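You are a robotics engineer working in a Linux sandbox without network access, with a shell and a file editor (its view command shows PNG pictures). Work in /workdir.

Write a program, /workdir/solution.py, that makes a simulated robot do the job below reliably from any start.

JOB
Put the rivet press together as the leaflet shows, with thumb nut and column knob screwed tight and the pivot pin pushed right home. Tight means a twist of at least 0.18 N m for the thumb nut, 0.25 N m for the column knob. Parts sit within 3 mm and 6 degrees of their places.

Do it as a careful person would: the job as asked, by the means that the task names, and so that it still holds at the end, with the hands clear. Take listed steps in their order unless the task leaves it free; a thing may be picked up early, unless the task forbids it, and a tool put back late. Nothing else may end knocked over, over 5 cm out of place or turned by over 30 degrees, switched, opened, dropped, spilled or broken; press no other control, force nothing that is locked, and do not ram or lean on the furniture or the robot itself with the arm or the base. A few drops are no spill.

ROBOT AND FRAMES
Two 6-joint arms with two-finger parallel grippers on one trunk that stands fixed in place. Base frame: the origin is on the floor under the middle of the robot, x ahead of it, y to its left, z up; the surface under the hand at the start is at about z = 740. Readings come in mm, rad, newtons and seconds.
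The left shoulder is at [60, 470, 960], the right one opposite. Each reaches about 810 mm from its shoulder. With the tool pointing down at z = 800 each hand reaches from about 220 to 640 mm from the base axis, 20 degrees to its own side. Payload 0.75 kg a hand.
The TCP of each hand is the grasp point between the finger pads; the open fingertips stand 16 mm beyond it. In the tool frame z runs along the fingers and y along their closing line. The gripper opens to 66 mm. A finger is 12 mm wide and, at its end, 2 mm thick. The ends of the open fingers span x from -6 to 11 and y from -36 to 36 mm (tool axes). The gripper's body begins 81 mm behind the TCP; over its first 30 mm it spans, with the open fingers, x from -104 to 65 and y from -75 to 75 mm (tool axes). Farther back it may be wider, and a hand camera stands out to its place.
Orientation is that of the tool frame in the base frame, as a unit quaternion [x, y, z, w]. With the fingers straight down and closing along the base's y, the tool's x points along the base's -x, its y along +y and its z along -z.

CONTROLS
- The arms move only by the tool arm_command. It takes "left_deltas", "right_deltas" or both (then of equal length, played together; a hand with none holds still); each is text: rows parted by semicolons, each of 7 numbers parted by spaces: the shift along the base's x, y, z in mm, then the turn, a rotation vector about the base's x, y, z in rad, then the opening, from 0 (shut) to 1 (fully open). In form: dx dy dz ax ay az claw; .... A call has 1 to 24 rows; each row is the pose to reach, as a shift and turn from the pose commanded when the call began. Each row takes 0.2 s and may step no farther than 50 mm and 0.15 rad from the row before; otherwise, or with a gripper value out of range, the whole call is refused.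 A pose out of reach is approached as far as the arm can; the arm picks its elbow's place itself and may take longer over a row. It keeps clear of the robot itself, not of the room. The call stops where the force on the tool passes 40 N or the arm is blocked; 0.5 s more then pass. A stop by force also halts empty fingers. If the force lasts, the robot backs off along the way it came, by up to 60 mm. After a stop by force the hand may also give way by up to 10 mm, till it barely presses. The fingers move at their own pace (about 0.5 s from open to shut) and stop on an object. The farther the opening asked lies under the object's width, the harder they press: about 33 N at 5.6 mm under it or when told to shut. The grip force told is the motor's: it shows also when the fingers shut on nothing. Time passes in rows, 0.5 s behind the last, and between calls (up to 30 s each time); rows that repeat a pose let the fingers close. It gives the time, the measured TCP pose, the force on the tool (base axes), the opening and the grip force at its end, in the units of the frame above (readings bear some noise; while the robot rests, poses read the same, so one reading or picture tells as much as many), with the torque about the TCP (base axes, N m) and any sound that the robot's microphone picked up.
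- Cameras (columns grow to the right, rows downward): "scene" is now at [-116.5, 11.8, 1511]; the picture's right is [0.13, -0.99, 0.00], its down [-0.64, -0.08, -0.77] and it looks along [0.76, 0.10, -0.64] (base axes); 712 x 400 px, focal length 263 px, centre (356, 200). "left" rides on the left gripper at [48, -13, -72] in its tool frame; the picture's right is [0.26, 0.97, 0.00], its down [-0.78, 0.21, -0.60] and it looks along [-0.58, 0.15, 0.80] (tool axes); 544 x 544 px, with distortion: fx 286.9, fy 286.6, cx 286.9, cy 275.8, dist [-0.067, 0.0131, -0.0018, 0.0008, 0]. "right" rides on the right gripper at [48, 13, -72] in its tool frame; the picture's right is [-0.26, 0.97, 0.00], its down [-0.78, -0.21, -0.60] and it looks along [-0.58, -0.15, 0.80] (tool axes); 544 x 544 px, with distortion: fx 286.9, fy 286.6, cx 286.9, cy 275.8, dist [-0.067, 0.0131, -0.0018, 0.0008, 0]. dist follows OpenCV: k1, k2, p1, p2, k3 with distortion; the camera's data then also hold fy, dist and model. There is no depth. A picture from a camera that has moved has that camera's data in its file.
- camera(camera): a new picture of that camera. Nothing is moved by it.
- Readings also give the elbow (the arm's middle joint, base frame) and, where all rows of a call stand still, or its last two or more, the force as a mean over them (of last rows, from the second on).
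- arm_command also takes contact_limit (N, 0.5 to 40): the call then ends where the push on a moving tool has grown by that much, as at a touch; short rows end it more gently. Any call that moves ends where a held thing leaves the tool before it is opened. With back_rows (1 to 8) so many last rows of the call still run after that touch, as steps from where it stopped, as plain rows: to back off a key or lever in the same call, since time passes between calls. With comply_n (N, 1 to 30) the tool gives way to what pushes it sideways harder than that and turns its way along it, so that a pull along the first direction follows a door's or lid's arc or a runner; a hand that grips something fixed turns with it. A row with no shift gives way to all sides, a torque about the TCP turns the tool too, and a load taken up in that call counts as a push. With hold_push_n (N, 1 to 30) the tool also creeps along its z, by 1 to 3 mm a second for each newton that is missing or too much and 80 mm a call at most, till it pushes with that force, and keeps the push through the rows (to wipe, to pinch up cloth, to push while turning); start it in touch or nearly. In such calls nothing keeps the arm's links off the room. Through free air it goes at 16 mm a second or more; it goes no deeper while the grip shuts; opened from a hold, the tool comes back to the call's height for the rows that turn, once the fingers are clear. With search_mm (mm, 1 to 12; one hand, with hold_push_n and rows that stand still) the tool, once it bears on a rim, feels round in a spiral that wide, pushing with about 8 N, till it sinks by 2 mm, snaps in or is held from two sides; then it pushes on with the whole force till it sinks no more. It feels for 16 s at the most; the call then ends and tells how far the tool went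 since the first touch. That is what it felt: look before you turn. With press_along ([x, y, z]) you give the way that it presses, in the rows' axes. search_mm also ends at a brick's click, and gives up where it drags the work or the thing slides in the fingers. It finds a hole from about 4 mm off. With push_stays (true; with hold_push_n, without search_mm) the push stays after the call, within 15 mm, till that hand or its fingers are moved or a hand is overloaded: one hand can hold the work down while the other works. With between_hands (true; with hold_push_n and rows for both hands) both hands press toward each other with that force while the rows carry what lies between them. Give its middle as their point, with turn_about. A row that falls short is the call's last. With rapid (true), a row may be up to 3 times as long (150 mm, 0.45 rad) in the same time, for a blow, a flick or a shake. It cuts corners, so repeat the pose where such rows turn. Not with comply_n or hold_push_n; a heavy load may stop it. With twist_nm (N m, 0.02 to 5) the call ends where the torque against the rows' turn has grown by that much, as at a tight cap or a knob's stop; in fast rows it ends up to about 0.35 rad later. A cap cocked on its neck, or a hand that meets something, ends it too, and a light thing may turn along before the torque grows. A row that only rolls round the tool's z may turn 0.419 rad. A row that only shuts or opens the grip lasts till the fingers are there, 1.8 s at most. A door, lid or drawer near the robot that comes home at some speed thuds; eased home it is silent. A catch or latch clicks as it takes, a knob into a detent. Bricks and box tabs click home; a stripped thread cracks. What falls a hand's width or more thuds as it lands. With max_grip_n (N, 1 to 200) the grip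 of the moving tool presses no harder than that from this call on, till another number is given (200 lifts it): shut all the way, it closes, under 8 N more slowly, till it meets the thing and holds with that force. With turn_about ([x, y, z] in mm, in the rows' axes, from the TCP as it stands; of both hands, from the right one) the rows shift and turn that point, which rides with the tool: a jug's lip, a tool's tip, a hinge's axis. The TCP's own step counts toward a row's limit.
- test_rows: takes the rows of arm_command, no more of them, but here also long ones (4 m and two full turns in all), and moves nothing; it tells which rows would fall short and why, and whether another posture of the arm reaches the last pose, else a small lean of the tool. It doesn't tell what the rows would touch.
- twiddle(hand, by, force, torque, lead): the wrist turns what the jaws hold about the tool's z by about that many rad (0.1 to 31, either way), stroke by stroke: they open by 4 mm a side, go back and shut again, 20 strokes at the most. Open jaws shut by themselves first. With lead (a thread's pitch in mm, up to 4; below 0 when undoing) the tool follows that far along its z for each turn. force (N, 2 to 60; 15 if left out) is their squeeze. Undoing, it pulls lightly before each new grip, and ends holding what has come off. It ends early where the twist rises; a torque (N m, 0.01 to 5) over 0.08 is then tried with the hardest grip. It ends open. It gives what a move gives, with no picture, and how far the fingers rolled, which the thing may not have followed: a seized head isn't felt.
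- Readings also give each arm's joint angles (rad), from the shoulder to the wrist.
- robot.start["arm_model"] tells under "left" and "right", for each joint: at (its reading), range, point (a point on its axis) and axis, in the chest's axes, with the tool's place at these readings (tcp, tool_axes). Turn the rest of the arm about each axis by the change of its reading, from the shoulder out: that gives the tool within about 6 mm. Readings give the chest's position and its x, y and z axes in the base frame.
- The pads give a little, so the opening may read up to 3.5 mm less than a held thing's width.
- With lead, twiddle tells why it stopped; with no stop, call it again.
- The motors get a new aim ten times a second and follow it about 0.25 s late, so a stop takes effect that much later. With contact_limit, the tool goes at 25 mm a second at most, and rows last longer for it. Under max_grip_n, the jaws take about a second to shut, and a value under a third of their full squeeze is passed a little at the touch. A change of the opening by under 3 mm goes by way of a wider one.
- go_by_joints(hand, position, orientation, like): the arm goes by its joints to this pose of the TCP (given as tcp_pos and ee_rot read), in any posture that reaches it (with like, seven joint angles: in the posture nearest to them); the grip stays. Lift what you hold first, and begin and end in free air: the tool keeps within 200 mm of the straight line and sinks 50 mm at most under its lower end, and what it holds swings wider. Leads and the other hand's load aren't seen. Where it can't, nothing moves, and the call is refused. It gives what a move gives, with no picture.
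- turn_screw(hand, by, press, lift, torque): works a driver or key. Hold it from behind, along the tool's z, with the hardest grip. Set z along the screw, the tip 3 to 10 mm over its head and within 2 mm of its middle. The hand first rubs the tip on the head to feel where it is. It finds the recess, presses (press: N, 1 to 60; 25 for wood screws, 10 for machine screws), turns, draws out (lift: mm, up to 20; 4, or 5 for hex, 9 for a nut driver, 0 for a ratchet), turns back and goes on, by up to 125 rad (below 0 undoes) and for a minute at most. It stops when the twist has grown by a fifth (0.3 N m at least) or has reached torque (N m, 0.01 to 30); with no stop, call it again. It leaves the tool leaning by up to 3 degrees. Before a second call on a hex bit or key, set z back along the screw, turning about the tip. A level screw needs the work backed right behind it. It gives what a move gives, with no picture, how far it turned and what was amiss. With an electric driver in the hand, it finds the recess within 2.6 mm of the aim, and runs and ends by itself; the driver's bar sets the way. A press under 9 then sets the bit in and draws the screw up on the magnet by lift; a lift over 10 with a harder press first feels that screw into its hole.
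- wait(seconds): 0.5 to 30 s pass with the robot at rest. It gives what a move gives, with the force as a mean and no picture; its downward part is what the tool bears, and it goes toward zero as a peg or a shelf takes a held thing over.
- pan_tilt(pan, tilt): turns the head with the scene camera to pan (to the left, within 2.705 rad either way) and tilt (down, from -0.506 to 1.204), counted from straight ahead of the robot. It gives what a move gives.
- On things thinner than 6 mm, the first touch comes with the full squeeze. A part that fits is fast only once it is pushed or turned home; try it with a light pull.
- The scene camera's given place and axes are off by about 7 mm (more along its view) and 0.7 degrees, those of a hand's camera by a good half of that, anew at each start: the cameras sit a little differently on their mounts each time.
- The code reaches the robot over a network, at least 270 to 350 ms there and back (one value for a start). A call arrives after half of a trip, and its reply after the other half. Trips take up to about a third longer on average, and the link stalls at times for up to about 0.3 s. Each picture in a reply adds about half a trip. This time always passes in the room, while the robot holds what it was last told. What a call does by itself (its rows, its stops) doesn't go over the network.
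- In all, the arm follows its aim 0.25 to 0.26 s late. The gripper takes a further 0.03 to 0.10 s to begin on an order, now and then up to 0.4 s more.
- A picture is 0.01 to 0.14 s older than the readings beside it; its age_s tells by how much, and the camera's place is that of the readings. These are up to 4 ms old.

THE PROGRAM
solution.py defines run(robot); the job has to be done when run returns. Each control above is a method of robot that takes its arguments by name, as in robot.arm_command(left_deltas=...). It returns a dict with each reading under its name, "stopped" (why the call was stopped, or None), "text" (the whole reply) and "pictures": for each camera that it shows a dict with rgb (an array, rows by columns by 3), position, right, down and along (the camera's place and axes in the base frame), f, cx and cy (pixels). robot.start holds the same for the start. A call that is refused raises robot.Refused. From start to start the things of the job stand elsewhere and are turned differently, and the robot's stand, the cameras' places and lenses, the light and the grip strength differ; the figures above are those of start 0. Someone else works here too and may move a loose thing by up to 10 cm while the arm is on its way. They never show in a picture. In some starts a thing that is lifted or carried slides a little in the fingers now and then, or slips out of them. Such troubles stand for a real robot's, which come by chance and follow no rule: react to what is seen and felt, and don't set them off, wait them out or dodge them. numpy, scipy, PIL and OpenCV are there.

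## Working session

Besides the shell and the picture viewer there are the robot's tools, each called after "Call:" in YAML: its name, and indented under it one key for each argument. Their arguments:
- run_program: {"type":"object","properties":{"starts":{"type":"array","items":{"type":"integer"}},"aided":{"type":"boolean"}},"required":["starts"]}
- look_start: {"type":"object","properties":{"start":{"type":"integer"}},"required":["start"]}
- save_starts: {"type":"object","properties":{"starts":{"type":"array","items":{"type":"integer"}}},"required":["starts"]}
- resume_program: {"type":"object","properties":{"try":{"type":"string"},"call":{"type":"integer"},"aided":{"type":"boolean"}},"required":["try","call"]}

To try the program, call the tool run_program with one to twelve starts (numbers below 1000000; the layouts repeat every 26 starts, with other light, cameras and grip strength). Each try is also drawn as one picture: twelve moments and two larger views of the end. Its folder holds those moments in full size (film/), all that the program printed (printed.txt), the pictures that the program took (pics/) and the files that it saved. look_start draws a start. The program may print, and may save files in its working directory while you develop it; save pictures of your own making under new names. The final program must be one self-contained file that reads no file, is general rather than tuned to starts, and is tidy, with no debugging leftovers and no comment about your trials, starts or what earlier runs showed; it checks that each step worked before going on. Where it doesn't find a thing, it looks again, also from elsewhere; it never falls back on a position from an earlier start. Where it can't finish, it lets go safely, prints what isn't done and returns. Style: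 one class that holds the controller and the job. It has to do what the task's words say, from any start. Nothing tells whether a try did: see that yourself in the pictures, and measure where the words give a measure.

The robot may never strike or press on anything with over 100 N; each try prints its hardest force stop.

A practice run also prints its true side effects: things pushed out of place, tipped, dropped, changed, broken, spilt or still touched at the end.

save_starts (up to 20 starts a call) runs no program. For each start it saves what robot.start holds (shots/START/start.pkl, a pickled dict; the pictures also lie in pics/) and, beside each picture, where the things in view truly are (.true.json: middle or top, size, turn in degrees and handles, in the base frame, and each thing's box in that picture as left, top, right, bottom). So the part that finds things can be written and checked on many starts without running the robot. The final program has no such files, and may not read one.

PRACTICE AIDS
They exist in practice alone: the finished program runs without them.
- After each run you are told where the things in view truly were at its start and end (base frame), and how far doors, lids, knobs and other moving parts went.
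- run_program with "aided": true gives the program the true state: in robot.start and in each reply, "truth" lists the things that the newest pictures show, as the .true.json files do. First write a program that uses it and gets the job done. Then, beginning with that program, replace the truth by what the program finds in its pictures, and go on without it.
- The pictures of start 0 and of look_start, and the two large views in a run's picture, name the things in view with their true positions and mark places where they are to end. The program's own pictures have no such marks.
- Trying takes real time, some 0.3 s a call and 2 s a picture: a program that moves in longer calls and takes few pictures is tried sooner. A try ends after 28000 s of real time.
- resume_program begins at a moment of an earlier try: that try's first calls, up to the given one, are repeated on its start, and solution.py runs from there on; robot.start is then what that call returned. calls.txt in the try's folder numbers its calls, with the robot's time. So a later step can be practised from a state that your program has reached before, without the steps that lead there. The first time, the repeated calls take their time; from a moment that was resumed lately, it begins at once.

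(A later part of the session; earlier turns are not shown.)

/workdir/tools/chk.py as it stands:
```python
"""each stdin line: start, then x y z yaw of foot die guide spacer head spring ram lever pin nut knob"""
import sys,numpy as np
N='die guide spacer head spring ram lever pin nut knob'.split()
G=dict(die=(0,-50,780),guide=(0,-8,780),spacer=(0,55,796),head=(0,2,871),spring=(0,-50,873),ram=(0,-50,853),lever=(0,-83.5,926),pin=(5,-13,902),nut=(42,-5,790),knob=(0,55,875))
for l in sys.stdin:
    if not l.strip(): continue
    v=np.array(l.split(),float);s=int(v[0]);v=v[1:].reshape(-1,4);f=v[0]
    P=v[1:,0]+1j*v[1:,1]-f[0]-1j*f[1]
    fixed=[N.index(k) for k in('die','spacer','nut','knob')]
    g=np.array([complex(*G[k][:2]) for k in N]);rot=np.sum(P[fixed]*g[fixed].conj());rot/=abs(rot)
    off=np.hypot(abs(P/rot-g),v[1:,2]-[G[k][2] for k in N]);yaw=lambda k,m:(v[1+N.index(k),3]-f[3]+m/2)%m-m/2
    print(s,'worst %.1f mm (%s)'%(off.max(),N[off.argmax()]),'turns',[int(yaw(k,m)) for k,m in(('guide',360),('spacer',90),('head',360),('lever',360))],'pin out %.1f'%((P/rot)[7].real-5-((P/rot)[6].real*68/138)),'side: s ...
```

```bash
cd /workdir; cp solution.py build/good_054.py
cat >> data/ends.txt <<E
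137 326 -114 805 -77 277 -125 780 -57 318 -116 780 -77 379 -102 796 13 327 -114 871 -77 277 -126 873 -1 277 -125 853 -15 244 -134 926 -76 314 -122 902 -167 331 -156 790 -117 379 -101 875 -133
138 321 -121 805 -81 271 -129 780 -4 313 -122 780 -80 375 -111 796 -81 322 -120 871 -81 271 -128 873 47 271 -128 853 110 238 -133 926 -81 308 -127 902 -170 322 -163 790 12 375 -112 875 139
151 307 -108 805 -73 259 -122 780 -133 299 -110 780 -72 360 -92 796 -73 309 -107 871 -73 260 -122 873 12 259 -122 853 -112 227 -132 926 -73 296 -117 902 -163 315 -149 790 147 360 -92 875 -158
153 321 -107 805 -76 272 -119 780 -18 313 -109 780 -76 374 -94 796 -76 322 -107 871 -76 272 -120 873 38 272 -119 853 5 239 -128 926 -76 309 -116 902 -166 326 -149 790 140 374 -94 875 146
156 318 108 805 -102 269 119 780 179 311 109 780 -102 372 97 796 -102 320 108 871 -102 269 120 873 -18 269 119 853 -78 237 126 926 -102 304 106 902 167 305 68 790 -12 372 97 875 -88
198 321 111 805 -114 276 132 780 -48 314 115 780 -114 371 89 796 -114 323 110 871 -114 275 131 873 152 275 131 853 73 245 145 926 -113 307 112 902 -24 299 75 790 88 371 89 875 2
E
tail -6 data/ends.txt | python3 tools/chk.py
```

```text
137 worst 1.2 mm (lever) turns [0, 0, 0, 1] pin out -0.3 side: spring 0.5 ram -0.5 lever 0.8 y -114
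138 worst 1.8 mm (lever) turns [1, 0, 0, 0] pin out -0.3 side: spring -1.3 ram -1.3 lever -1.8 y -121
151 worst 1.0 mm (spring) turns [1, 0, 0, 0] pin out 0.5 side: spring -0.2 ram -0.5 lever -0.2 y -108
153 worst 1.5 mm (lever) turns [0, 0, 0, 0] pin out 0.4 side: spring 1.0 ram 0.0 lever 0.9 y -107
156 worst 1.8 mm (spring) turns [0, 0, 0, 0] pin out 0.4 side: spring -1.8 ram -0.8 lever -1.1 y 108
198 worst 0.8 mm (die) turns [0, 0, 0, 1] pin out -0.2 side: spring 0.6 ram 0.6 lever 0.2 y 111
```

Call:
run_program:
  starts: [157,158,160,161,178,188]

```text
start 157: the program ran to its end; ended at 5832 s after 2154 calls; force stops 0; side effects: press spring on the floor; picture: runs/055_start157/film.png
truly, at the start (base frame, mm): press foot middle [569.0, 80.0, 805.0], turned 155.0 degrees; brass die middle [450.0, 354.0, 763.0], turned -60.0 degrees; edge guide middle [384.0, 425.0, 761.0], turned 5.0 degrees; column spacer middle [394.0, 213.0, 772.0], turned -93.0 degrees; press head middle [363.0, -103.0, 758.0], turned -179.0 degrees; return spring middle [356.0, 140.0, 753.0], turned -16.0 degrees; press ram middle [632.0, -380.0, 785.0], turned -123.0 degrees; press lever middle [543.0, -245.0, 785.0], turned -90.0 degrees; pivot pin middle [478.0, -159.0, 765.0], turned 158.0 degrees; thumb nut middle [517.0, 306.0, 767.0], turned 77.0 degrees; column knob middle [678.0, 343.0, 758.0], turned 95.0 degrees; ram board middle [543.0, -170.0, 759.0], turned -90.0 degrees; die board middle [536.0, 340.0, 750.0], turned -90.0 degrees
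truly, at the end (base frame, mm): press foot middle [317.0, 113.0, 805.0], turned -106.0 degrees; brass die middle [269.0, 126.0, 780.0], turned -98.0 degrees; edge guide middle [309.0, 116.0, 780.0], turned -106.0 degrees; column spacer middle [370.0, 98.0, 796.0], turned -106.0 degrees; press head middle [319.0, 113.0, 871.0], turned -107.0 degrees; press ram middle [494.0, 49.0, 785.0], turned -31.0 degrees; press lever middle [543.0, -245.0, 785.0], turned -90.0 degrees; pivot pin middle [478.0, -159.0, 765.0], turned 158.0 degrees; thumb nut middle [301.0, 74.0, 790.0], turned 162.0 degrees; column knob middle [370.0, 97.0, 875.0], turned 48.0 degrees; die board middle [536.0, 340.0, 750.0], turned -90.0 degrees; ram board middle [543.0, -170.0, 759.0], turned -90.0 degrees
Setback: the spring does not sit right
Setback: the spring does not sit right
Setback: the spring does not sit right
Setback: the ram does not sit right
Setback: the ram does not sit right
Setback: not to be found: ram
Setback: no grip brings the spring to its place
Setback: no grip brings the spring to its place
Setback: not to be found: spring
Setback: not to be found: spring
Setback: not to be found: spring
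Setback: no grip brings the spring to its place
Setback: not to be found: spring
Setback: the spring is not where it should be
Setback: not to be found: spring
Setback: not to be found: spring
Setback: not to be found: spring
Setback: not to be found: spring
Not finished, not mounted: spring, ram, lever, pin

start 158: the program ran to its end; ended at 1343 s after 634 calls; force stops 0; side effects: none; picture: runs/055_start158/film.png
truly, at the start (base frame, mm): press foot middle [473.0, -70.0, 805.0], turned -70.0 degrees; brass die middle [493.0, 76.0, 763.0], turned 78.0 degrees; edge guide middle [413.0, 253.0, 763.0], turned 37.0 degrees; column spacer middle [564.0, 135.0, 781.0], turned 79.0 degrees; press head middle [545.0, -235.0, 793.0], turned -90.0 degrees; return spring middle [676.0, -240.0, 753.0], turned 166.0 degrees; press ram middle [433.0, -187.0, 785.0], turned 3.0 degrees; press lever middle [543.0, -395.0, 785.0], turned -90.0 degrees; pivot pin middle [478.0, -309.0, 765.0], turned 160.0 degrees; thumb nut middle [508.0, 159.0, 767.0], turned -170.0 degrees; column knob middle [664.0, 123.0, 755.0], turned 120.0 degrees; navy mesh sample middle [259.0, 655.0, 757.0]; beige mesh sample middle [538.0, 659.0, 756.0]; ram board middle [543.0, -320.0, 759.0], turned -90.0 degrees
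truly, at the end (base frame, mm): press foot middle [326.0, -113.0, 805.0], turned -73.0 degrees; brass die middle [279.0, -128.0, 780.0], turned 21.0 degrees; edge guide middle [319.0, -115.0, 780.0], turned -73.0 degrees; column spacer middle [379.0, -97.0, 796.0], turned 17.0 degrees; press head middle [328.0, -113.0, 871.0], turned -73.0 degrees; return spring middle [278.0, -129.0, 873.0], turned -175.0 degrees; press ram middle [278.0, -128.0, 853.0], turned -13.0 degrees; press lever middle [247.0, -138.0, 926.0], turned -73.0 degrees; pivot pin middle [315.0, -122.0, 902.0], turned -163.0 degrees; thumb nut middle [334.0, -154.0, 790.0], turned -66.0 degrees; column knob middle [379.0, -97.0, 875.0], turned 118.0 degrees; ram board middle [542.0, -320.0, 759.0], turned -90.0 degrees; navy mesh sample middle [259.0, 655.0, 757.0]; die board middle [530.0, 179.0, 750.0], turned -90.0 degrees; beige mesh sample middle [538.0, 659.0, 756.0]
The press is assembled.

start 160: the program ran to its end; ended at 1656 s after 758 calls; force stops 0; side effects: none; picture: runs/055_start160/film.png
truly, at the start (base frame, mm): press foot middle [502.0, 128.0, 805.0], turned 125.0 degrees; brass die middle [560.0, 354.0, 763.0], turned 125.0 degrees; edge guide middle [475.0, 360.0, 756.0], turned -90.0 degrees; column spacer middle [626.0, 500.0, 781.0], turned -113.0 degrees; press head middle [677.0, 141.0, 784.0], turned 5.0 degrees; return spring middle [648.0, -41.0, 762.0], turned -8.0 degrees; press ram middle [397.0, -34.0, 785.0], turned 82.0 degrees; press lever middle [593.0, -195.0, 785.0], turned -90.0 degrees; pivot pin middle [528.0, -109.0, 765.0], turned 156.0 degrees; thumb nut middle [635.0, 362.0, 767.0], turned 168.0 degrees; column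 knob middle [667.0, 273.0, 764.0], turned -85.0 degrees; ram board middle [593.0, -120.0, 759.0], turned -90.0 degrees; die board middle [593.0, 380.0, 750.0], turned -90.0 degrees
truly, at the end (base frame, mm): press foot middle [329.0, 134.0, 805.0], turned -125.0 degrees; brass die middle [288.0, 163.0, 780.0], turned 83.0 degrees; edge guide middle [322.0, 139.0, 780.0], turned -125.0 degrees; column spacer middle [374.0, 103.0, 796.0], turned -125.0 degrees; press head middle [330.0, 133.0, 871.0], turned -125.0 degrees; return spring middle [287.0, 163.0, 873.0], turned 146.0 degrees; press ram middle [288.0, 163.0, 853.0], turned 88.0 degrees; press lever middle [261.0, 183.0, 926.0], turned -125.0 degrees; pivot pin middle [315.0, 137.0, 902.0], turned -34.0 degrees; thumb nut middle [301.0, 103.0, 790.0], turned 105.0 degrees; column knob middle [374.0, 103.0, 875.0], turned 139.0 degrees; die board middle [593.0, 380.0, 750.0], turned -90.0 degrees
Setback: the spacer has slipped out
The press is assembled.

start 161: the program ran to its end; ended at 2130 s after 957 calls; force stops 0; side effects: none; picture: runs/055_start161/film.png
truly, at the start (base frame, mm): press foot middle [443.0, -4.0, 805.0], turned -4.0 degrees; brass die middle [684.0, 323.0, 754.0], turned -135.0 degrees; edge guide middle [525.0, 367.0, 763.0], turned -106.0 degrees; column spacer middle [554.0, 262.0, 781.0], turned -126.0 degrees; press head middle [551.0, -165.0, 793.0], turned -93.0 degrees; return spring middle [610.0, -313.0, 762.0], turned 9.0 degrees; press ram middle [400.0, -171.0, 785.0], turned -167.0 degrees; press lever middle [549.0, -360.0, 785.0], turned -89.0 degrees; pivot pin middle [482.0, -275.0, 765.0], turned 163.0 degrees; thumb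 nut middle [616.0, 6.0, 758.0], turned 104.0 degrees; column knob middle [625.0, 90.0, 759.0], turned 23.0 degrees; die board middle [543.0, 230.0, 750.0], turned -90.0 degrees; ram board middle [548.0, -285.0, 759.0], turned -89.0 degrees
truly, at the end (base frame, mm): press foot middle [324.0, 111.0, 805.0], turned -112.0 degrees; brass die middle [278.0, 130.0, 780.0], turned 129.0 degrees; edge guide middle [316.0, 114.0, 780.0], turned -112.0 degrees; column spacer middle [375.0, 90.0, 796.0], turned -112.0 degrees; press head middle [325.0, 110.0, 871.0], turned -112.0 degrees; return spring middle [276.0, 130.0, 873.0], turned 94.0 degrees; press ram middle [277.0, 129.0, 853.0], turned -68.0 degrees; press lever middle [246.0, 141.0, 926.0], turned -111.0 degrees; pivot pin middle [310.0, 111.0, 902.0], turned 157.0 degrees; thumb nut middle [304.0, 74.0, 790.0], turned 98.0 degrees; column knob middle [375.0, 90.0, 875.0], turned 52.0 degrees; ram board middle [546.0, -286.0, 759.0], turned -89.0 degrees; die board middle [543.0, 230.0, 750.0], turned -90.0 degrees; navy mesh sample middle [259.0, 705.0, 757.0]
Setback: the spring has moved
Setback: the spring is not where it should be
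Setback: the lever is not where it should be
The press is assembled.

start 178: the program ran to its end; ended at 2090 s after 944 calls; force stops 5, the hardest at 40 N; side effects: none; picture: runs/055_start178/film.png
truly, at the start (base frame, mm): press foot middle [542.0, 86.0, 805.0], turned -83.0 degrees; brass die middle [377.0, 12.0, 754.0], turned 179.0 degrees; edge guide middle [447.0, 363.0, 765.0], turned -87.0 degrees; column spacer middle [326.0, 252.0, 772.0], turned 104.0 degrees; press head middle [521.0, 8.0, 777.0], turned 81.0 degrees; return spring middle [538.0, -289.0, 762.0], turned -157.0 degrees; press ram middle [555.0, -165.0, 794.0], turned 45.0 degrees; press lever middle [524.0, -245.0, 785.0], turned -99.0 degrees; pivot pin middle [474.0, -149.0, 765.0], turned 148.0 degrees; thumb nut middle [565.0, 344.0, 767.0], turned 25.0 degrees; column knob middle [660.0, 252.0, 755.0], turned 7.0 degrees; die board middle [543.0, 330.0, 750.0], turned -90.0 degrees; ram board middle [536.0, -171.0, 759.0], turned -99.0 degrees
truly, at the end (base frame, mm): press foot middle [319.0, 126.0, 805.0], turned -101.0 degrees; brass die middle [270.0, 135.0, 780.0], turned 170.0 degrees; edge guide middle [312.0, 127.0, 780.0], turned -100.0 degrees; column spacer middle [373.0, 116.0, 796.0], turned 170.0 degrees; press head middle [321.0, 125.0, 871.0], turned -100.0 degrees; return spring middle [269.0, 134.0, 873.0], turned 132.0 degrees; press ram middle [269.0, 134.0, 853.0], turned 115.0 degrees; press lever middle [237.0, 140.0, 926.0], turned -100.0 degrees; pivot pin middle [305.0, 122.0, 902.0], turned 169.0 degrees; thumb nut middle [307.0, 85.0, 790.0], turned 115.0 degrees; column knob middle [373.0, 115.0, 875.0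], turned -178.0 degrees; die board middle [541.0, 331.0, 750.0], turned -91.0 degrees; ram board middle [536.0, -172.0, 759.0], turned -99.0 degrees
The press is assembled.

start 188: the program ran to its end; ended at 1558 s after 719 calls; force stops 0; side effects: none; picture: runs/055_start188/film.png
truly, at the start (base frame, mm): press foot middle [598.0, 55.0, 805.0], turned -88.0 degrees; brass die middle [440.0, 40.0, 754.0], turned -23.0 degrees; edge guide middle [474.0, 483.0, 762.0], turned 89.0 degrees; column spacer middle [671.0, 230.0, 776.0], turned 109.0 degrees; press head middle [550.0, -55.0, 793.0], turned 100.0 degrees; return spring middle [582.0, -344.0, 753.0], turned 170.0 degrees; press ram middle [535.0, -364.0, 785.0], turned -163.0 degrees; press lever middle [543.0, -245.0, 785.0], turned -90.0 degrees; pivot pin middle [478.0, -159.0, 765.0], turned 162.0 degrees; thumb nut middle [546.0, 316.0, 767.0], turned -130.0 degrees; column knob middle [588.0, 208.0, 764.0], turned 14.0 degrees; ram board middle [543.0, -170.0, 759.0], turned -90.0 degrees; die board middle [543.0, 330.0, 750.0], turned -90.0 degrees
truly, at the end (base frame, mm): press foot middle [320.0, 120.0, 805.0], turned -101.0 degrees; brass die middle [271.0, 130.0, 780.0], turned -30.0 degrees; edge guide middle [312.0, 123.0, 780.0], turned -101.0 degrees; column spacer middle [374.0, 110.0, 796.0], turned -10.0 degrees; press head middle [322.0, 120.0, 871.0], turned -101.0 degrees; return spring middle [271.0, 130.0, 873.0], turned 100.0 degrees; press ram middle [271.0, 130.0, 853.0], turned 125.0 degrees; press lever middle [238.0, 136.0, 926.0], turned -101.0 degrees; pivot pin middle [306.0, 118.0, 902.0], turned 169.0 degrees; thumb nut middle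 [308.0, 80.0, 790.0], turned -41.0 degrees; column knob middle [374.0, 110.0, 875.0], turned 48.0 degrees; die board middle [543.0, 330.0, 750.0], turned -90.0 degrees; ram board middle [541.0, -170.0, 759.0], turned -90.0 degrees
The press is assembled.
```

```bash
cd /workdir; ls; cmp solution.py build/good_054.py && echo same; sed -n 1,60p tools/chk.py; cat runs/055_start157/printed.txt | tail -80
```

```text
build
data
pics
runs
shots
solution.py
src
start0
tools
v
same
"""each stdin line: start, then x y z yaw of foot die guide spacer head spring ram lever pin nut knob"""
import sys,numpy as np
N='die guide spacer head spring ram lever pin nut knob'.split()
G=dict(die=(0,-50,780),guide=(0,-8,780),spacer=(0,55,796),head=(0,2,871),spring=(0,-50,873),ram=(0,-50,853),lever=(0,-83.5,926),pin=(5,-13,902),nut=(42,-5,790),knob=(0,55,875))
for l in sys.stdin:
    if not l.strip(): continue
    v=np.array(l.split(),float);s=int(v[0]);v=v[1:].reshape(-1,4);f=v[0]
    P=v[1:,0]+1j*v[1:,1]-f[0]-1j*f[1]
    fixed=[N.index(k) for k in('die','spacer','nut','knob')]
    g=np.array([complex(*G[k][:2]) for k in N]);rot=np.sum(P[fixed]*g[fixed].conj());rot/=abs(rot)
    off=np.hypot(abs(P/rot-g),v[1:,2]-[G[k][2] for k in N]);yaw=lambda k,m:(v[1+N.index(k),3]-f[3]+m/2)%m-m/2
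    print(s,'worst %.1f mm (%s)'%(off.max(),N[off.argmax()]),'turns',[int(yaw(k,m)) for k,m in(('guide',360),('spacer',90),('head',360),('lever',360))],'pin out %.1f'%((P/rot)[7].real-5-((P/rot)[6].real*68/138)),'side: spring %.1f ram %.1f lever %.1f'%tuple((P/rot)[4:7].real),'y %.0f'%f[1])
Setback: the spring does not sit right
Setback: the spring does not sit right
Setback: the spring does not sit right
Setback: the ram does not sit right
Setback: the ram does not sit right
Setback: not to be found: ram
Setback: no grip brings the spring to its place
Setback: no grip brings the spring to its place
Setback: not to be found: spring
Setback: not to be found: spring
Setback: not to be found: spring
Setback: no grip brings the spring to its place
Setback: not to be found: spring
Setback: the spring is not where it should be
Setback: not to be found: spring
Setback: not to be found: spring
Setback: not to be found: spring
Setback: not to be found: spring
Not finished, not mounted: spring, ram, lever, pin
```

View /workdir/runs/055_start157/film.png

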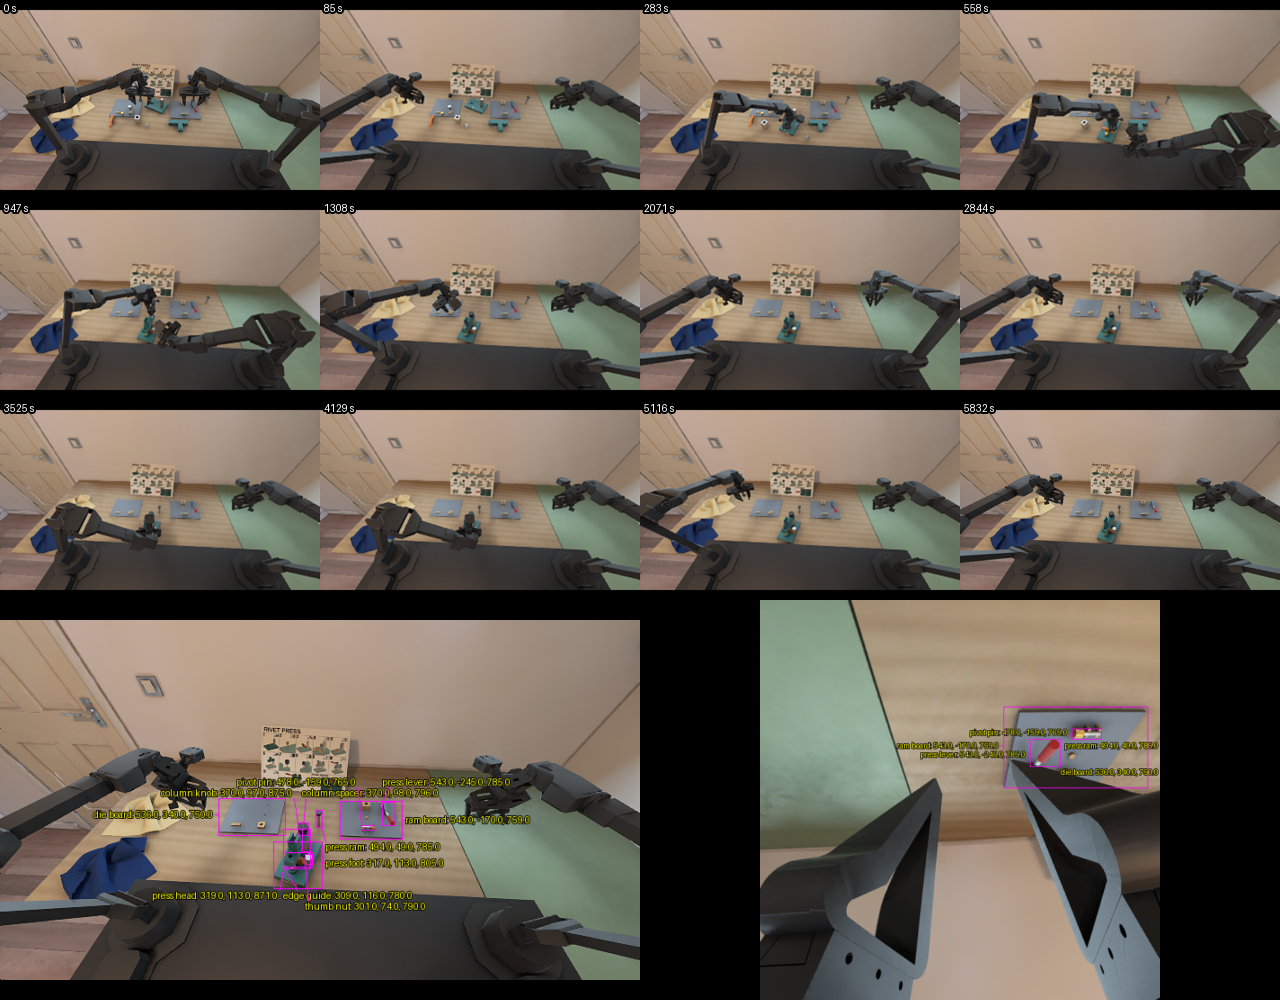

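```bash
cd /workdir; python3 tools/chk.py <<E
158 326 -113 805 -73 279 -128 780 21 319 -115 780 -73 379 -97 796 17 328 -113 871 -73 278 -129 873 -175 278 -128 853 -13 247 -138 926 -73 315 -122 902 -163 334 -154 790 -66 379 -97 875 118
160 329 134 805 -125 288 163 780 83 322 139 780 -125 374 103 796 -125 330 133 871 -125 287 163 873 146 288 163 853 88 261 183 926 -125 315 137 902 -34 301 103 790 105 374 103 875 139
161 324 111 805 -112 278 130 780 129 316 114 780 -112 375 90 796 -112 325 110 871 -112 276 130 873 94 277 129 853 -68 246 141 926 -111 310 111 902 157 304 74 790 98 375 90 875 52
178 319 126 805 -101 270 135 780 170 312 127 780 -100 373 116 796 170 321 125 871 -100 269 134 873 132 269 134 853 115 237 140 926 -100 305 122 902 169 307 85 790 115 373 115 875 -178
188 320 120 805 -101 271 130 780 -30 312 123 780 -101 374 110 796 -10 322 120 871 -101 271 130 873 100 271 130 853 125 238 136 926 -101 306 118 902 169 308 80 790 -41 374 110 875 48
E
ls runs/055_start157; ls runs/055_start157/pics | wc -l; wc -l runs/055_start157/calls.txt; cat tools/seq.py; grep -n "twiddle\|twist" runs/055_start157/calls.txt | tail -5 | cut -c1-200
```

```text
158 worst 1.2 mm (spring) turns [0, 0, 0, 0] pin out 0.1 side: spring 1.1 ram 0.1 lever 0.5 y -113
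160 worst 1.4 mm (lever) turns [0, 0, 0, 0] pin out 1.2 side: spring 0.2 ram -0.4 lever -1.3 y 134
161 worst 1.8 mm (lever) turns [0, 0, 0, 1] pin out -0.6 side: spring 0.6 ram 1.1 lever 1.8 y 111
178 worst 1.5 mm (pin) turns [1, 1, 1, 1] pin out 0.9 side: spring 1.3 ram 1.3 lever 1.3 y 126
188 worst 1.5 mm (guide) turns [0, 1, 0, 0] pin out -0.2 side: spring -0.8 ram -0.8 lever -0.6 y 120
calls.txt
film
film.png
pics
printed.txt
solution.py
1736
2154 runs/055_start157/calls.txt
"""seq.py RUN_DIR t0 t1 [size]: sheet of the hand pictures taken between two robot times"""
import sys,glob,cv2,numpy as np,os
d,t0,t1=sys.argv[1],float(sys.argv[2]),float(sys.argv[3]);S=int(sys.argv[4]) if sys.argv[4:] else 230
ts=[float(l.split()[1]) for l in open(d+'/calls.txt') if l.split()[3]=='camera']
P=sorted((p for p in glob.glob(d+'/pics/*.png') if not os.path.basename(p).startswith('000')),key=lambda p:int(os.path.basename(p).split('_')[0]))
print(len(ts),len(P));ims=[]
for t,p in zip(ts,P):
    if t0<=t<=t1:
        im=cv2.resize(cv2.imread(p)[::-1,::-1][110:480,90:460],(S,S),interpolation=cv2.INTER_AREA);cv2.putText(im,'%.0f %s'%(t,os.path.basename(p)[:6]),(3,14),0,.5,(0,255,255),1);ims.append(im)
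W=1650//S;ims=ims[:W*5];ims+=[ims[0]*0]*(-len(ims)%W)
cv2.imwrite('/workdir/v/seq.png',np.vstack([np.hstack(ims[i:i+W]) for i in range(0,len(ims),W)]))
```

```bash
cd /workdir; grep -n "    def \|^def \|^class " solution.py; grep -n "does not sit right" solution.py
```

```text
22:def turn(vector):
29:def turn_vector(matrix):
33:def pose(position=(0, 0, 0), axes=np.eye(3)):
41:def spun(axis, angles):
46:def inverse(T):
51:def apply(T, points):
57:def shifted(T, shift):
61:def nudged(T, step):
66:def difference(A, B):
71:def between(A, B, count):
76:def lever_arm(offset):
83:def unit(v):
88:def norm(v):
92:def cross(a, b):
96:def angle_between(a, b):
100:def aligning(a, b):
110:def box(xs, ys, zs, paint=None, bevel=0.0):
116:def rod(start, end, diameter, paint=None, bevel=0.0):
124:def post(x, y, zs, diameter, paint=None, bevel=0.0):
128:def moved(piece, T):
133:def piece_distance(piece, points):
143:def filled(pieces, points):
151:def piece_edges(piece, step):
172:def piece_skin(piece, step=8.0):
184:def shape(step, *pieces):
199:def body_distance(body, T, points, within):
209:def solid(corners):
216:def solid_distance(body, points):
220:def behind_solid(body, eye, points, margin):
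229:def ray_span(piece, eye, rays):
245:def first_hit(body, eye, rays):
259:def outline(body, eye):
289:def develop(picture):
305:def project(view, points):
310:def rays_of(view, pixels):
315:def in_sight(view, pixels, depth):
322:def sample(image, pixels):
326:def crosswise(tensor, nx, ny):
333:def trace(view, points, tangents):
343:def edge_offsets(view, pixels, normal, spread):
359:def edge_maps(view, blur):
374:def direction_bins(normal):
378:def hidden_by(body, T, eye, points, slack=1.5):
392:def in_the_open(eye, points, others, screens):
405:def visible_edges(view, body, T, others=()):
416:def edge_scores(view, edges, poses, blur):
427:def pixel_doubt(view, edges, T, cov):
435:def hunt(sights, T, cov, doubt):
451:def fit_pose(views, body, start, cov, others=()):
453:    def sights_at(T):
504:def links(shoulder, q):
516:def joint_angles(shoulder, T):
528:def strain(q, leeway=0.0):
536:def shoulder_reserve(q, mass):
546:def leverage(arm, point):
574:def skin_of(solids):
586:def finger_frames(gap):
590:def hand_skin(gap):
596:def hand_solids(tool, gap):
600:def mask_fingers(view, tool, gap):
608:def camera_mount(view, nominal, gap):
620:    def nearness(T, blur):
627:    def refined(T):
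692:def reversible(turns, height):
696:def leaning(*degrees):
701:def part(on, seat, rims, home, pinches, twins, rests, lead=(0, 0, 0), way=EZ, pitch=None, twist=None, mass=0.08,
742:def resting(body, up, yaws=0.0):
748:def grips_of(body, pinches, threaded=False):
780:def on_plan(T):
785:def off_plan(boss, ahead):
790:def misplacement(boss, ahead):
798:def trailing(boss, ahead, stops):
810:def floor_plan(body, T):
845:def paint_numbers(body):
849:def tints(view):
856:def backdrop(view, standing):
869:def table_tint(views):
879:def paint_volume(views, standing):
900:def probes(body):
911:def paint_scores(volume, probe, T, lifts):
922:def paint_score(volume, probe, T):
928:def likely_poses(volume, body, probe, rests, lifts, places, count):
952:def air_under(body, T, others):
958:def rests_of(name, tipped):
969:def overlap(body, T, other, place):
974:def telling_views(views, body, T, others, count):
976:    def worth(view):
1009:class Setback(Exception):
1013:class RivetPressJob:
1016:    def __init__(self, robot):
1035:    def other(self, hand):
1038:    def note(self, reply):
1057:    def tool(self, hand, q=None, error=None):
1062:    def camera(self, hand, error=None):
1066:    def posture(self, hand, T):
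1072:    def place(self, thing):
1076:    def believe(self, thing, T, cov, holder=None):
1084:    def forget(self, thing):
1090:    def unsettle(self, thing, times):
1108:    def standing(self, *without):
1113:    def sensitivity(self, hand, frame):
1120:    def correct(self, change):
1127:    def snap(self, hand):
1134:    def measure(self, view, thing):
1157:    def look(self, hand):
1160:    def sighted(self, hand, thing):
1178:    def study(self, view):
1196:    def mass(hand):
1199:    def give(self, hand, q, push):
1205:    def take_over(self, hand):
1213:    def command(self, hand, steps, **options):
1225:    def send(self, hand, aims, **options):
1238:    def paced(self, hand, path):
1244:    def follow(self, hand, path, push=np.zeros(3), free=True, **options):
1272:    def relax(self, hand):
1275:    def inching(self, hand, point, shift):
1289:    def roll(self, hand, angle, step=0.4, **options):
1295:    def set_gap(self, hand, gap, **options):
1300:    def straight(self, hand, T, step):
1311:    def slide(self, hand, T, step=12.0):
1315:    def bear(self, hand, T, push=np.zeros(3), step=2.5):
1320:    def expect_free(stopped):
1326:    def obstacles(self, hand, *without):
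1333:    def arm_shape(self, hand, q, gap):
1339:    def room(self, hand, T, gap, obstacles, cargo=None, enough=20.0):
1360:    def cargo(self, hand):
1363:    def passable(self, hand, a, b, obstacles, berth):
1378:    def lifted(self, hand, q, height):
1385:    def home_pose(self, hand):
1388:    def route(self, hand, goal):
1412:    def travel(self, hand, T):
1426:    def go_home(self, hand):
1435:    def sighting(self, hand, target, heading, dip, distance, roll=0.0):
1442:    def viewpoints(self, hand, points, cost, obstacles, others, screens=()):
1459:    def go_to_first(self, hand, poses):
1466:    def nearer_hand(self, thing):
1469:    def seek_at_seat(self, least):
1488:    def offers(self, views, volume, name, places, turns, tipped):
1502:    def identify(self, views, names, rounds):
1517:    def calibrate(self, views):
1547:    def sweep(self, shift):
1561:    def survey(self):
1581:    def missing(self):
1586:    def seat(self, thing):
1590:    def way_out(self, thing):
1595:    def standoff(self, thing, leeway):
1603:    def engaged(self, thing):
1608:    def spots(self, thing, reserved):
1619:    def stages(self, thing, rests, reserved=(), count=30):
1630:    def awkwardness(self, thing, stop):
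1652:    def crowding(self, hand, thing, stop, grip, twin):
1671:    def cheapest_legs(self, thing, stops, ends, axial=False):
1710:    def plan(self, thing):
1727:    def distrust(self, thing, grip, by):
1732:    def plan_aside(self, thing, reserved):
1744:    def hoist(self, hand, thing, T, gap, obstacles):
1750:        def weak(there):
1779:    def backed(self, hand, T):
1785:    def take_hold(self, hand, thing, grip, width):
1806:    def pick(self, thing, leg):
1827:    def check_load(self, hand, doubt=0.3):
1834:    def carrying(self, hand, T):
1838:    def let_go(self, hand, T, spare=SPARE):
1845:    def draw_back(self, hand):
1848:    def put_down(self, hand, T):
1862:    def set_aside(self, thing, reserved):
1872:    def station(self, hand, leg, height):
1877:    def misfit(self, thing, leg):
1884:    def watch(self, hand, points, poses):
1888:        def cost(heading, dip, distance):
1897:    def hover(self, hand, leg):
1910:    def unsettle_press(self, times):
1914:    def check_press(self, views):
1927:    def refit(self, views, thing):
1938:    def review(self, hand, leg, doubt=0.7):
1946:    def centred(self, hand, leg, height):
1953:    def line_up(self, hand, leg, rim):
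1963:    def push(self, thing):
1966:    def rub(self, hand, leg, reach):
1975:    def swing(self, hand, leg):
1983:    def enter(self, hand, leg, rim):
1999:    def feed(self, hand, leg):
2016:    def back_out(self, hand):
2022:    def insert(self, hand, leg):
2034:    def mount(self, hand, leg):
2047:    def centre_on(self, hand, thing):
2066:    def catch_thread(self, hand, leg):
2075:    def stroke(self, hand, thing, start, end, step, twist):
2090:    def screw_down(self, hand, thing):
2102:    def screw_on(self, hand, thing):
2114:    def poking(self, hand, thing, point):
2127:    def inspect(self, hand, doubt):
2131:    def poke(self, thing, point, watched, lack, forces):
2153:    def push_pin_home(self):
2163:    def swivel(self):
2170:    def straighten(self):
2179:    def drag_forces(self, along):
2184:    def drag_toil(self, bosses, aheads):
2197:    def drag_way(self, hint):
2233:    def next_pull(self, legs):
2256:    def drag(self, hand, grip, poses):
2272:    def bring_foot(self):
2288:    def seated(self, thing):
2298:    def install(self, thing):
2323:    def unload(self, hand):
2341:    def clear_hand(self, hand):
2354:    def clear_hands(self):
2362:    def undone(self):
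2365:    def wanting(self):
2373:    def advance(self):
2393:    def report(self, setback):
2396:    def assemble(self):
2417:def run(robot):
2320:            raise Setback("the " + thing.name + " does not sit right")
```

```bash
cd /workdir; python3 tools/seq.py runs/055_start157 960 1250 200; sed -n 2286,2418p solution.py
```

```text
865 865
    # ------------------------------------------------------------ the assembly

    def seated(self, thing):
        """Whether a part sits where it belongs, in any of its like turns."""
        part = PARTS[thing.name]
        places = self.seat(thing) @ part.twins
        offs = [(norm(apply(thing.T, thing.body.middle) - apply(T, thing.body.middle)),
                 norm(difference(thing.T, T)[3:]) if len(places) < 20 else angle_between(thing.T[:3, 2], T[:3, 2]))
                for T in places]
        return (any(shift < 3 + part.slack / 2 and tilt < 6 * DEG for shift, tilt in offs)
                and self.standoff(thing, 20) < part.home + 0.4)

    def install(self, thing):
        """Takes a part one carry nearer its seat; if that brings it there, checks how it sits."""
        part, hand = PARTS[thing.name], self.nearer_hand(thing)
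        if part.twist and self.engaged(thing):
            self.screw_on(hand, thing)
        elif self.seated(thing):
            return self.mounted.append(thing.name)
        else:
            leg = self.plan(thing)[0]
            hand = leg.hand
            self.distrust(thing, leg.grip, 0.3)
            self.pick(thing, leg)
            if leg.stop.reserved is not None:
                return self.put_down(hand, leg.stop.T @ leg.turn)
            if part.twist and angle_between(thing.T[:3, 2], -EZ) > 5 * DEG:
                return self.unload(hand)
            self.begun.append(thing.name)
            self.mount(hand, leg)
        self.draw_back(hand)
        self.unsettle_press(0.7)
        self.check_press([self.look(self.other(hand)), self.sighted(hand, thing)])
        if not self.seated(thing):
            raise Setback("the " + thing.name + " does not sit right")
        self.mounted.append(thing.name)

    def unload(self, hand):
        """Puts the held part down wherever the present grip allows; a part on its thread is left there."""
        thing, part = hand.load, PARTS[hand.load.name]
        if part.twist and self.engaged(thing):
            return self.let_go(hand, self.place(thing))
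        self.back_out(hand)
        obstacles = self.obstacles(hand)
        for rests in (part.rests, [-thing.T[2, :3]]):
            stages = self.stages(thing, rests, count=12)
            places = np.array([stage.T for stage in stages]).reshape(-1, 1, 4, 4) @ part.twins
            tools = self.carrying(hand, places)
            costs = strain(self.posture(hand, np.stack([tools, shifted(tools, RUN_UP * EZ)]))).max(0)
            costs += np.array([stage.cost for stage in stages])[:, None]
            for i in zip(*np.unravel_index(np.argsort(costs, axis=None)[:np.isfinite(costs).sum()], costs.shape)):
                if self.room(hand, tools[i], hand.gap + SPARE, obstacles, enough=3) > 1:
                    return self.put_down(hand, places[i])
        raise Setback("there is no place to put the " + thing.name + " down")

    def clear_hand(self, hand):
        if hand.load and hand.gap < 2:
            self.forget(hand.load)
            hand.load = None
        if hand.load:
            self.unload(hand)
        elif hand.opening == 0:
            self.set_gap(hand, hand.gap + SPARE)
        if self.room(hand, self.tool(hand), hand.gap, self.obstacles(hand)) < 12:
            with suppress(Setback):
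                self.draw_back(hand)
        self.go_home(hand)

    def clear_hands(self):
        """Frees both hands, whatever they were doing, and takes them home."""
        first, second = sorted(self.hands, key=lambda hand: hand.load is not None)
        with suppress(Setback):
            self.clear_hand(first)
        self.clear_hand(second)
        self.clear_hand(first)

    def undone(self):
        return [name for name in PARTS if name not in self.mounted]

    def wanting(self):
        """What is still to be done, in words; nothing if the job is done."""
        if self.undone() or self.missing():
            return "not mounted: " + ", ".join(self.undone()) if self.undone() else "the boards are not in sight"
        if not self.pin_pushed:
            return "the pin is not pushed right home"
        return "the ram is not over the die" if abs(self.swivel()) > STRAIGHT else ""

    def advance(self):
        """Does the next thing that the job needs.

        Loose parts that are on too early come off again. A ram that has sunk too deep shows that its spring is gone.
        """
        self.seek_at_seat(0.6)
        if self.missing():
            return self.survey()
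        if not self.undone():
            return self.straighten() if self.pin_pushed else self.push_pin_home()
        self.pin_pushed = False
        first, *later = (self.things[name] for name in self.undone())
        early = [t for t in later if t.name in self.begun and self.engaged(t) and not PARTS[t.name].twist]
        if not self.begun and misplacement(*on_plan(self.things["foot"].T)) > 1.5:
            self.bring_foot()
        elif PARTS[first.name].drop and self.engaged(first) and self.standoff(first, 12) < -10:
            self.forget(self.things[self.mounted[-1]])
        elif self.seated(first) or not (early and self.set_aside(early[-1], [])):
            self.install(first)

    def report(self, setback):
        print("Setback:", setback)

    def assemble(self):
        """Works until all is mounted; after a setback it clears the hands and goes on from how things are."""
        for hand in self.hands:
            self.take_over(hand)
        upset, best, effort = False, 0, 0
        while self.wanting() and effort < (PATIENCE if self.undone() else 6):
            try:
                if upset:
                    self.clear_hands()
                self.advance()
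                upset = False
            except Setback as setback:
                self.report(setback)
                upset = True
            effort = 0 if len(self.mounted) > best else effort + 1
            best = max(best, len(self.mounted))
        with suppress(Setback):
            self.clear_hands()
        print("Not finished, " + self.wanting() if self.wanting() else "The press is assembled.")


def run(robot):
    RivetPressJob(robot).assemble()
```

View /workdir/v/seq.png

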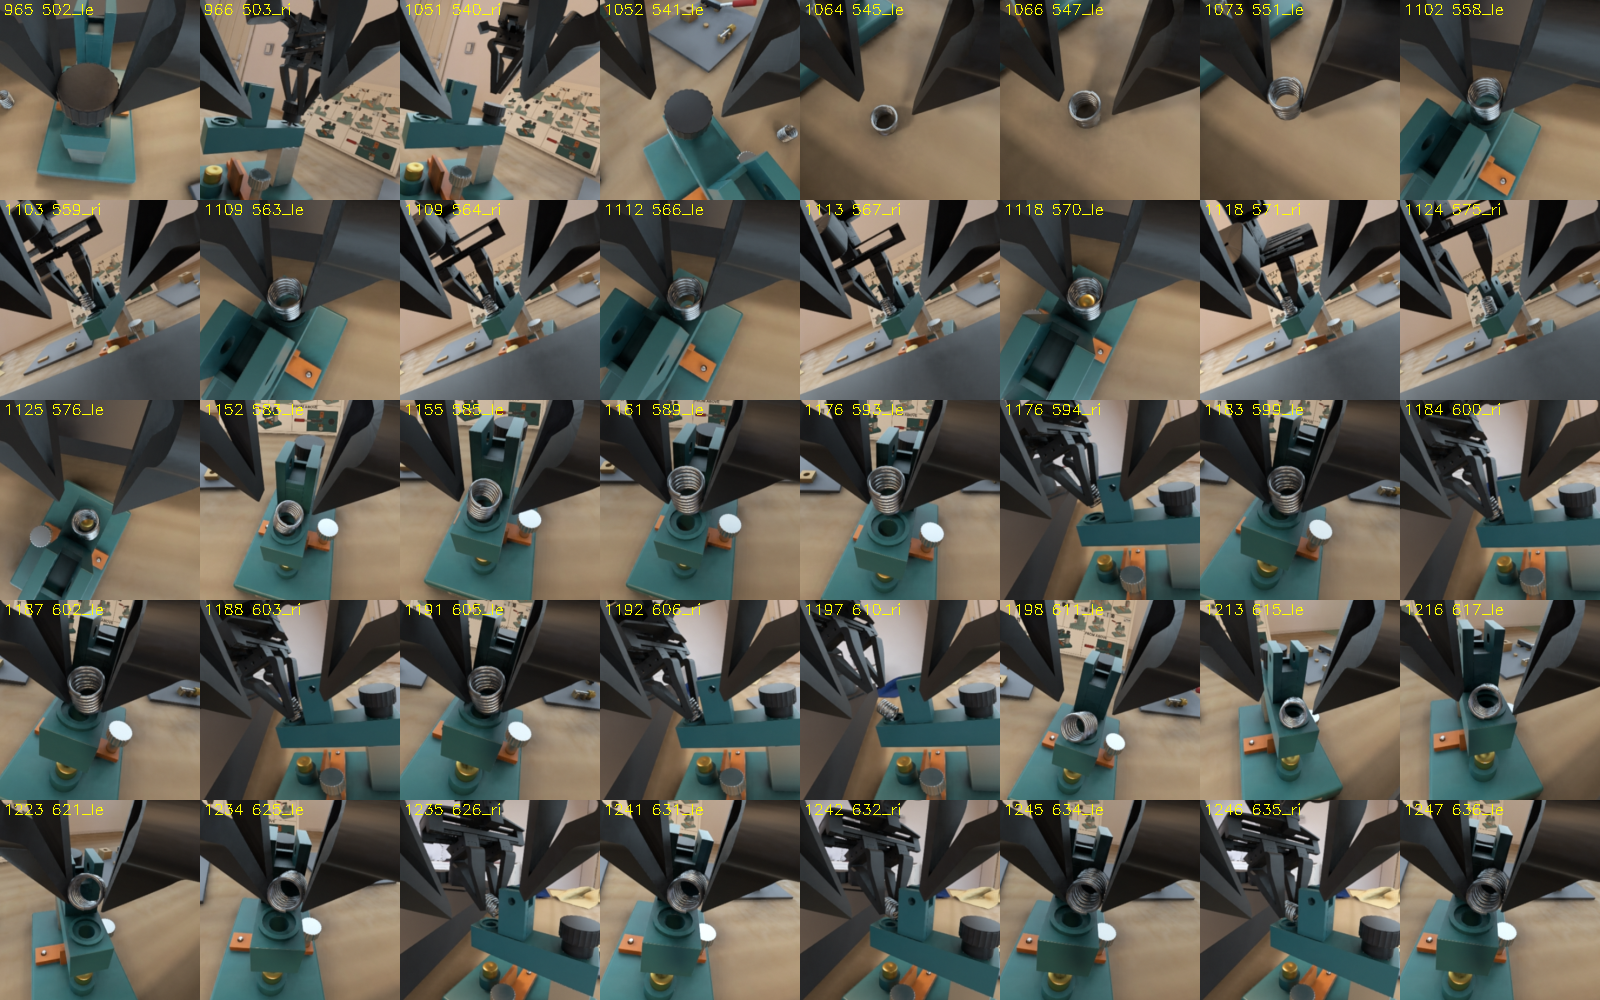

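```bash
cd /workdir; python3 tools/seq.py runs/055_start157 1247 1700 200; cmp solution.py runs/055_start157/solution.py && echo "solution.py is the tested file"
```

```text
865 865
solution.py is the tested file
```

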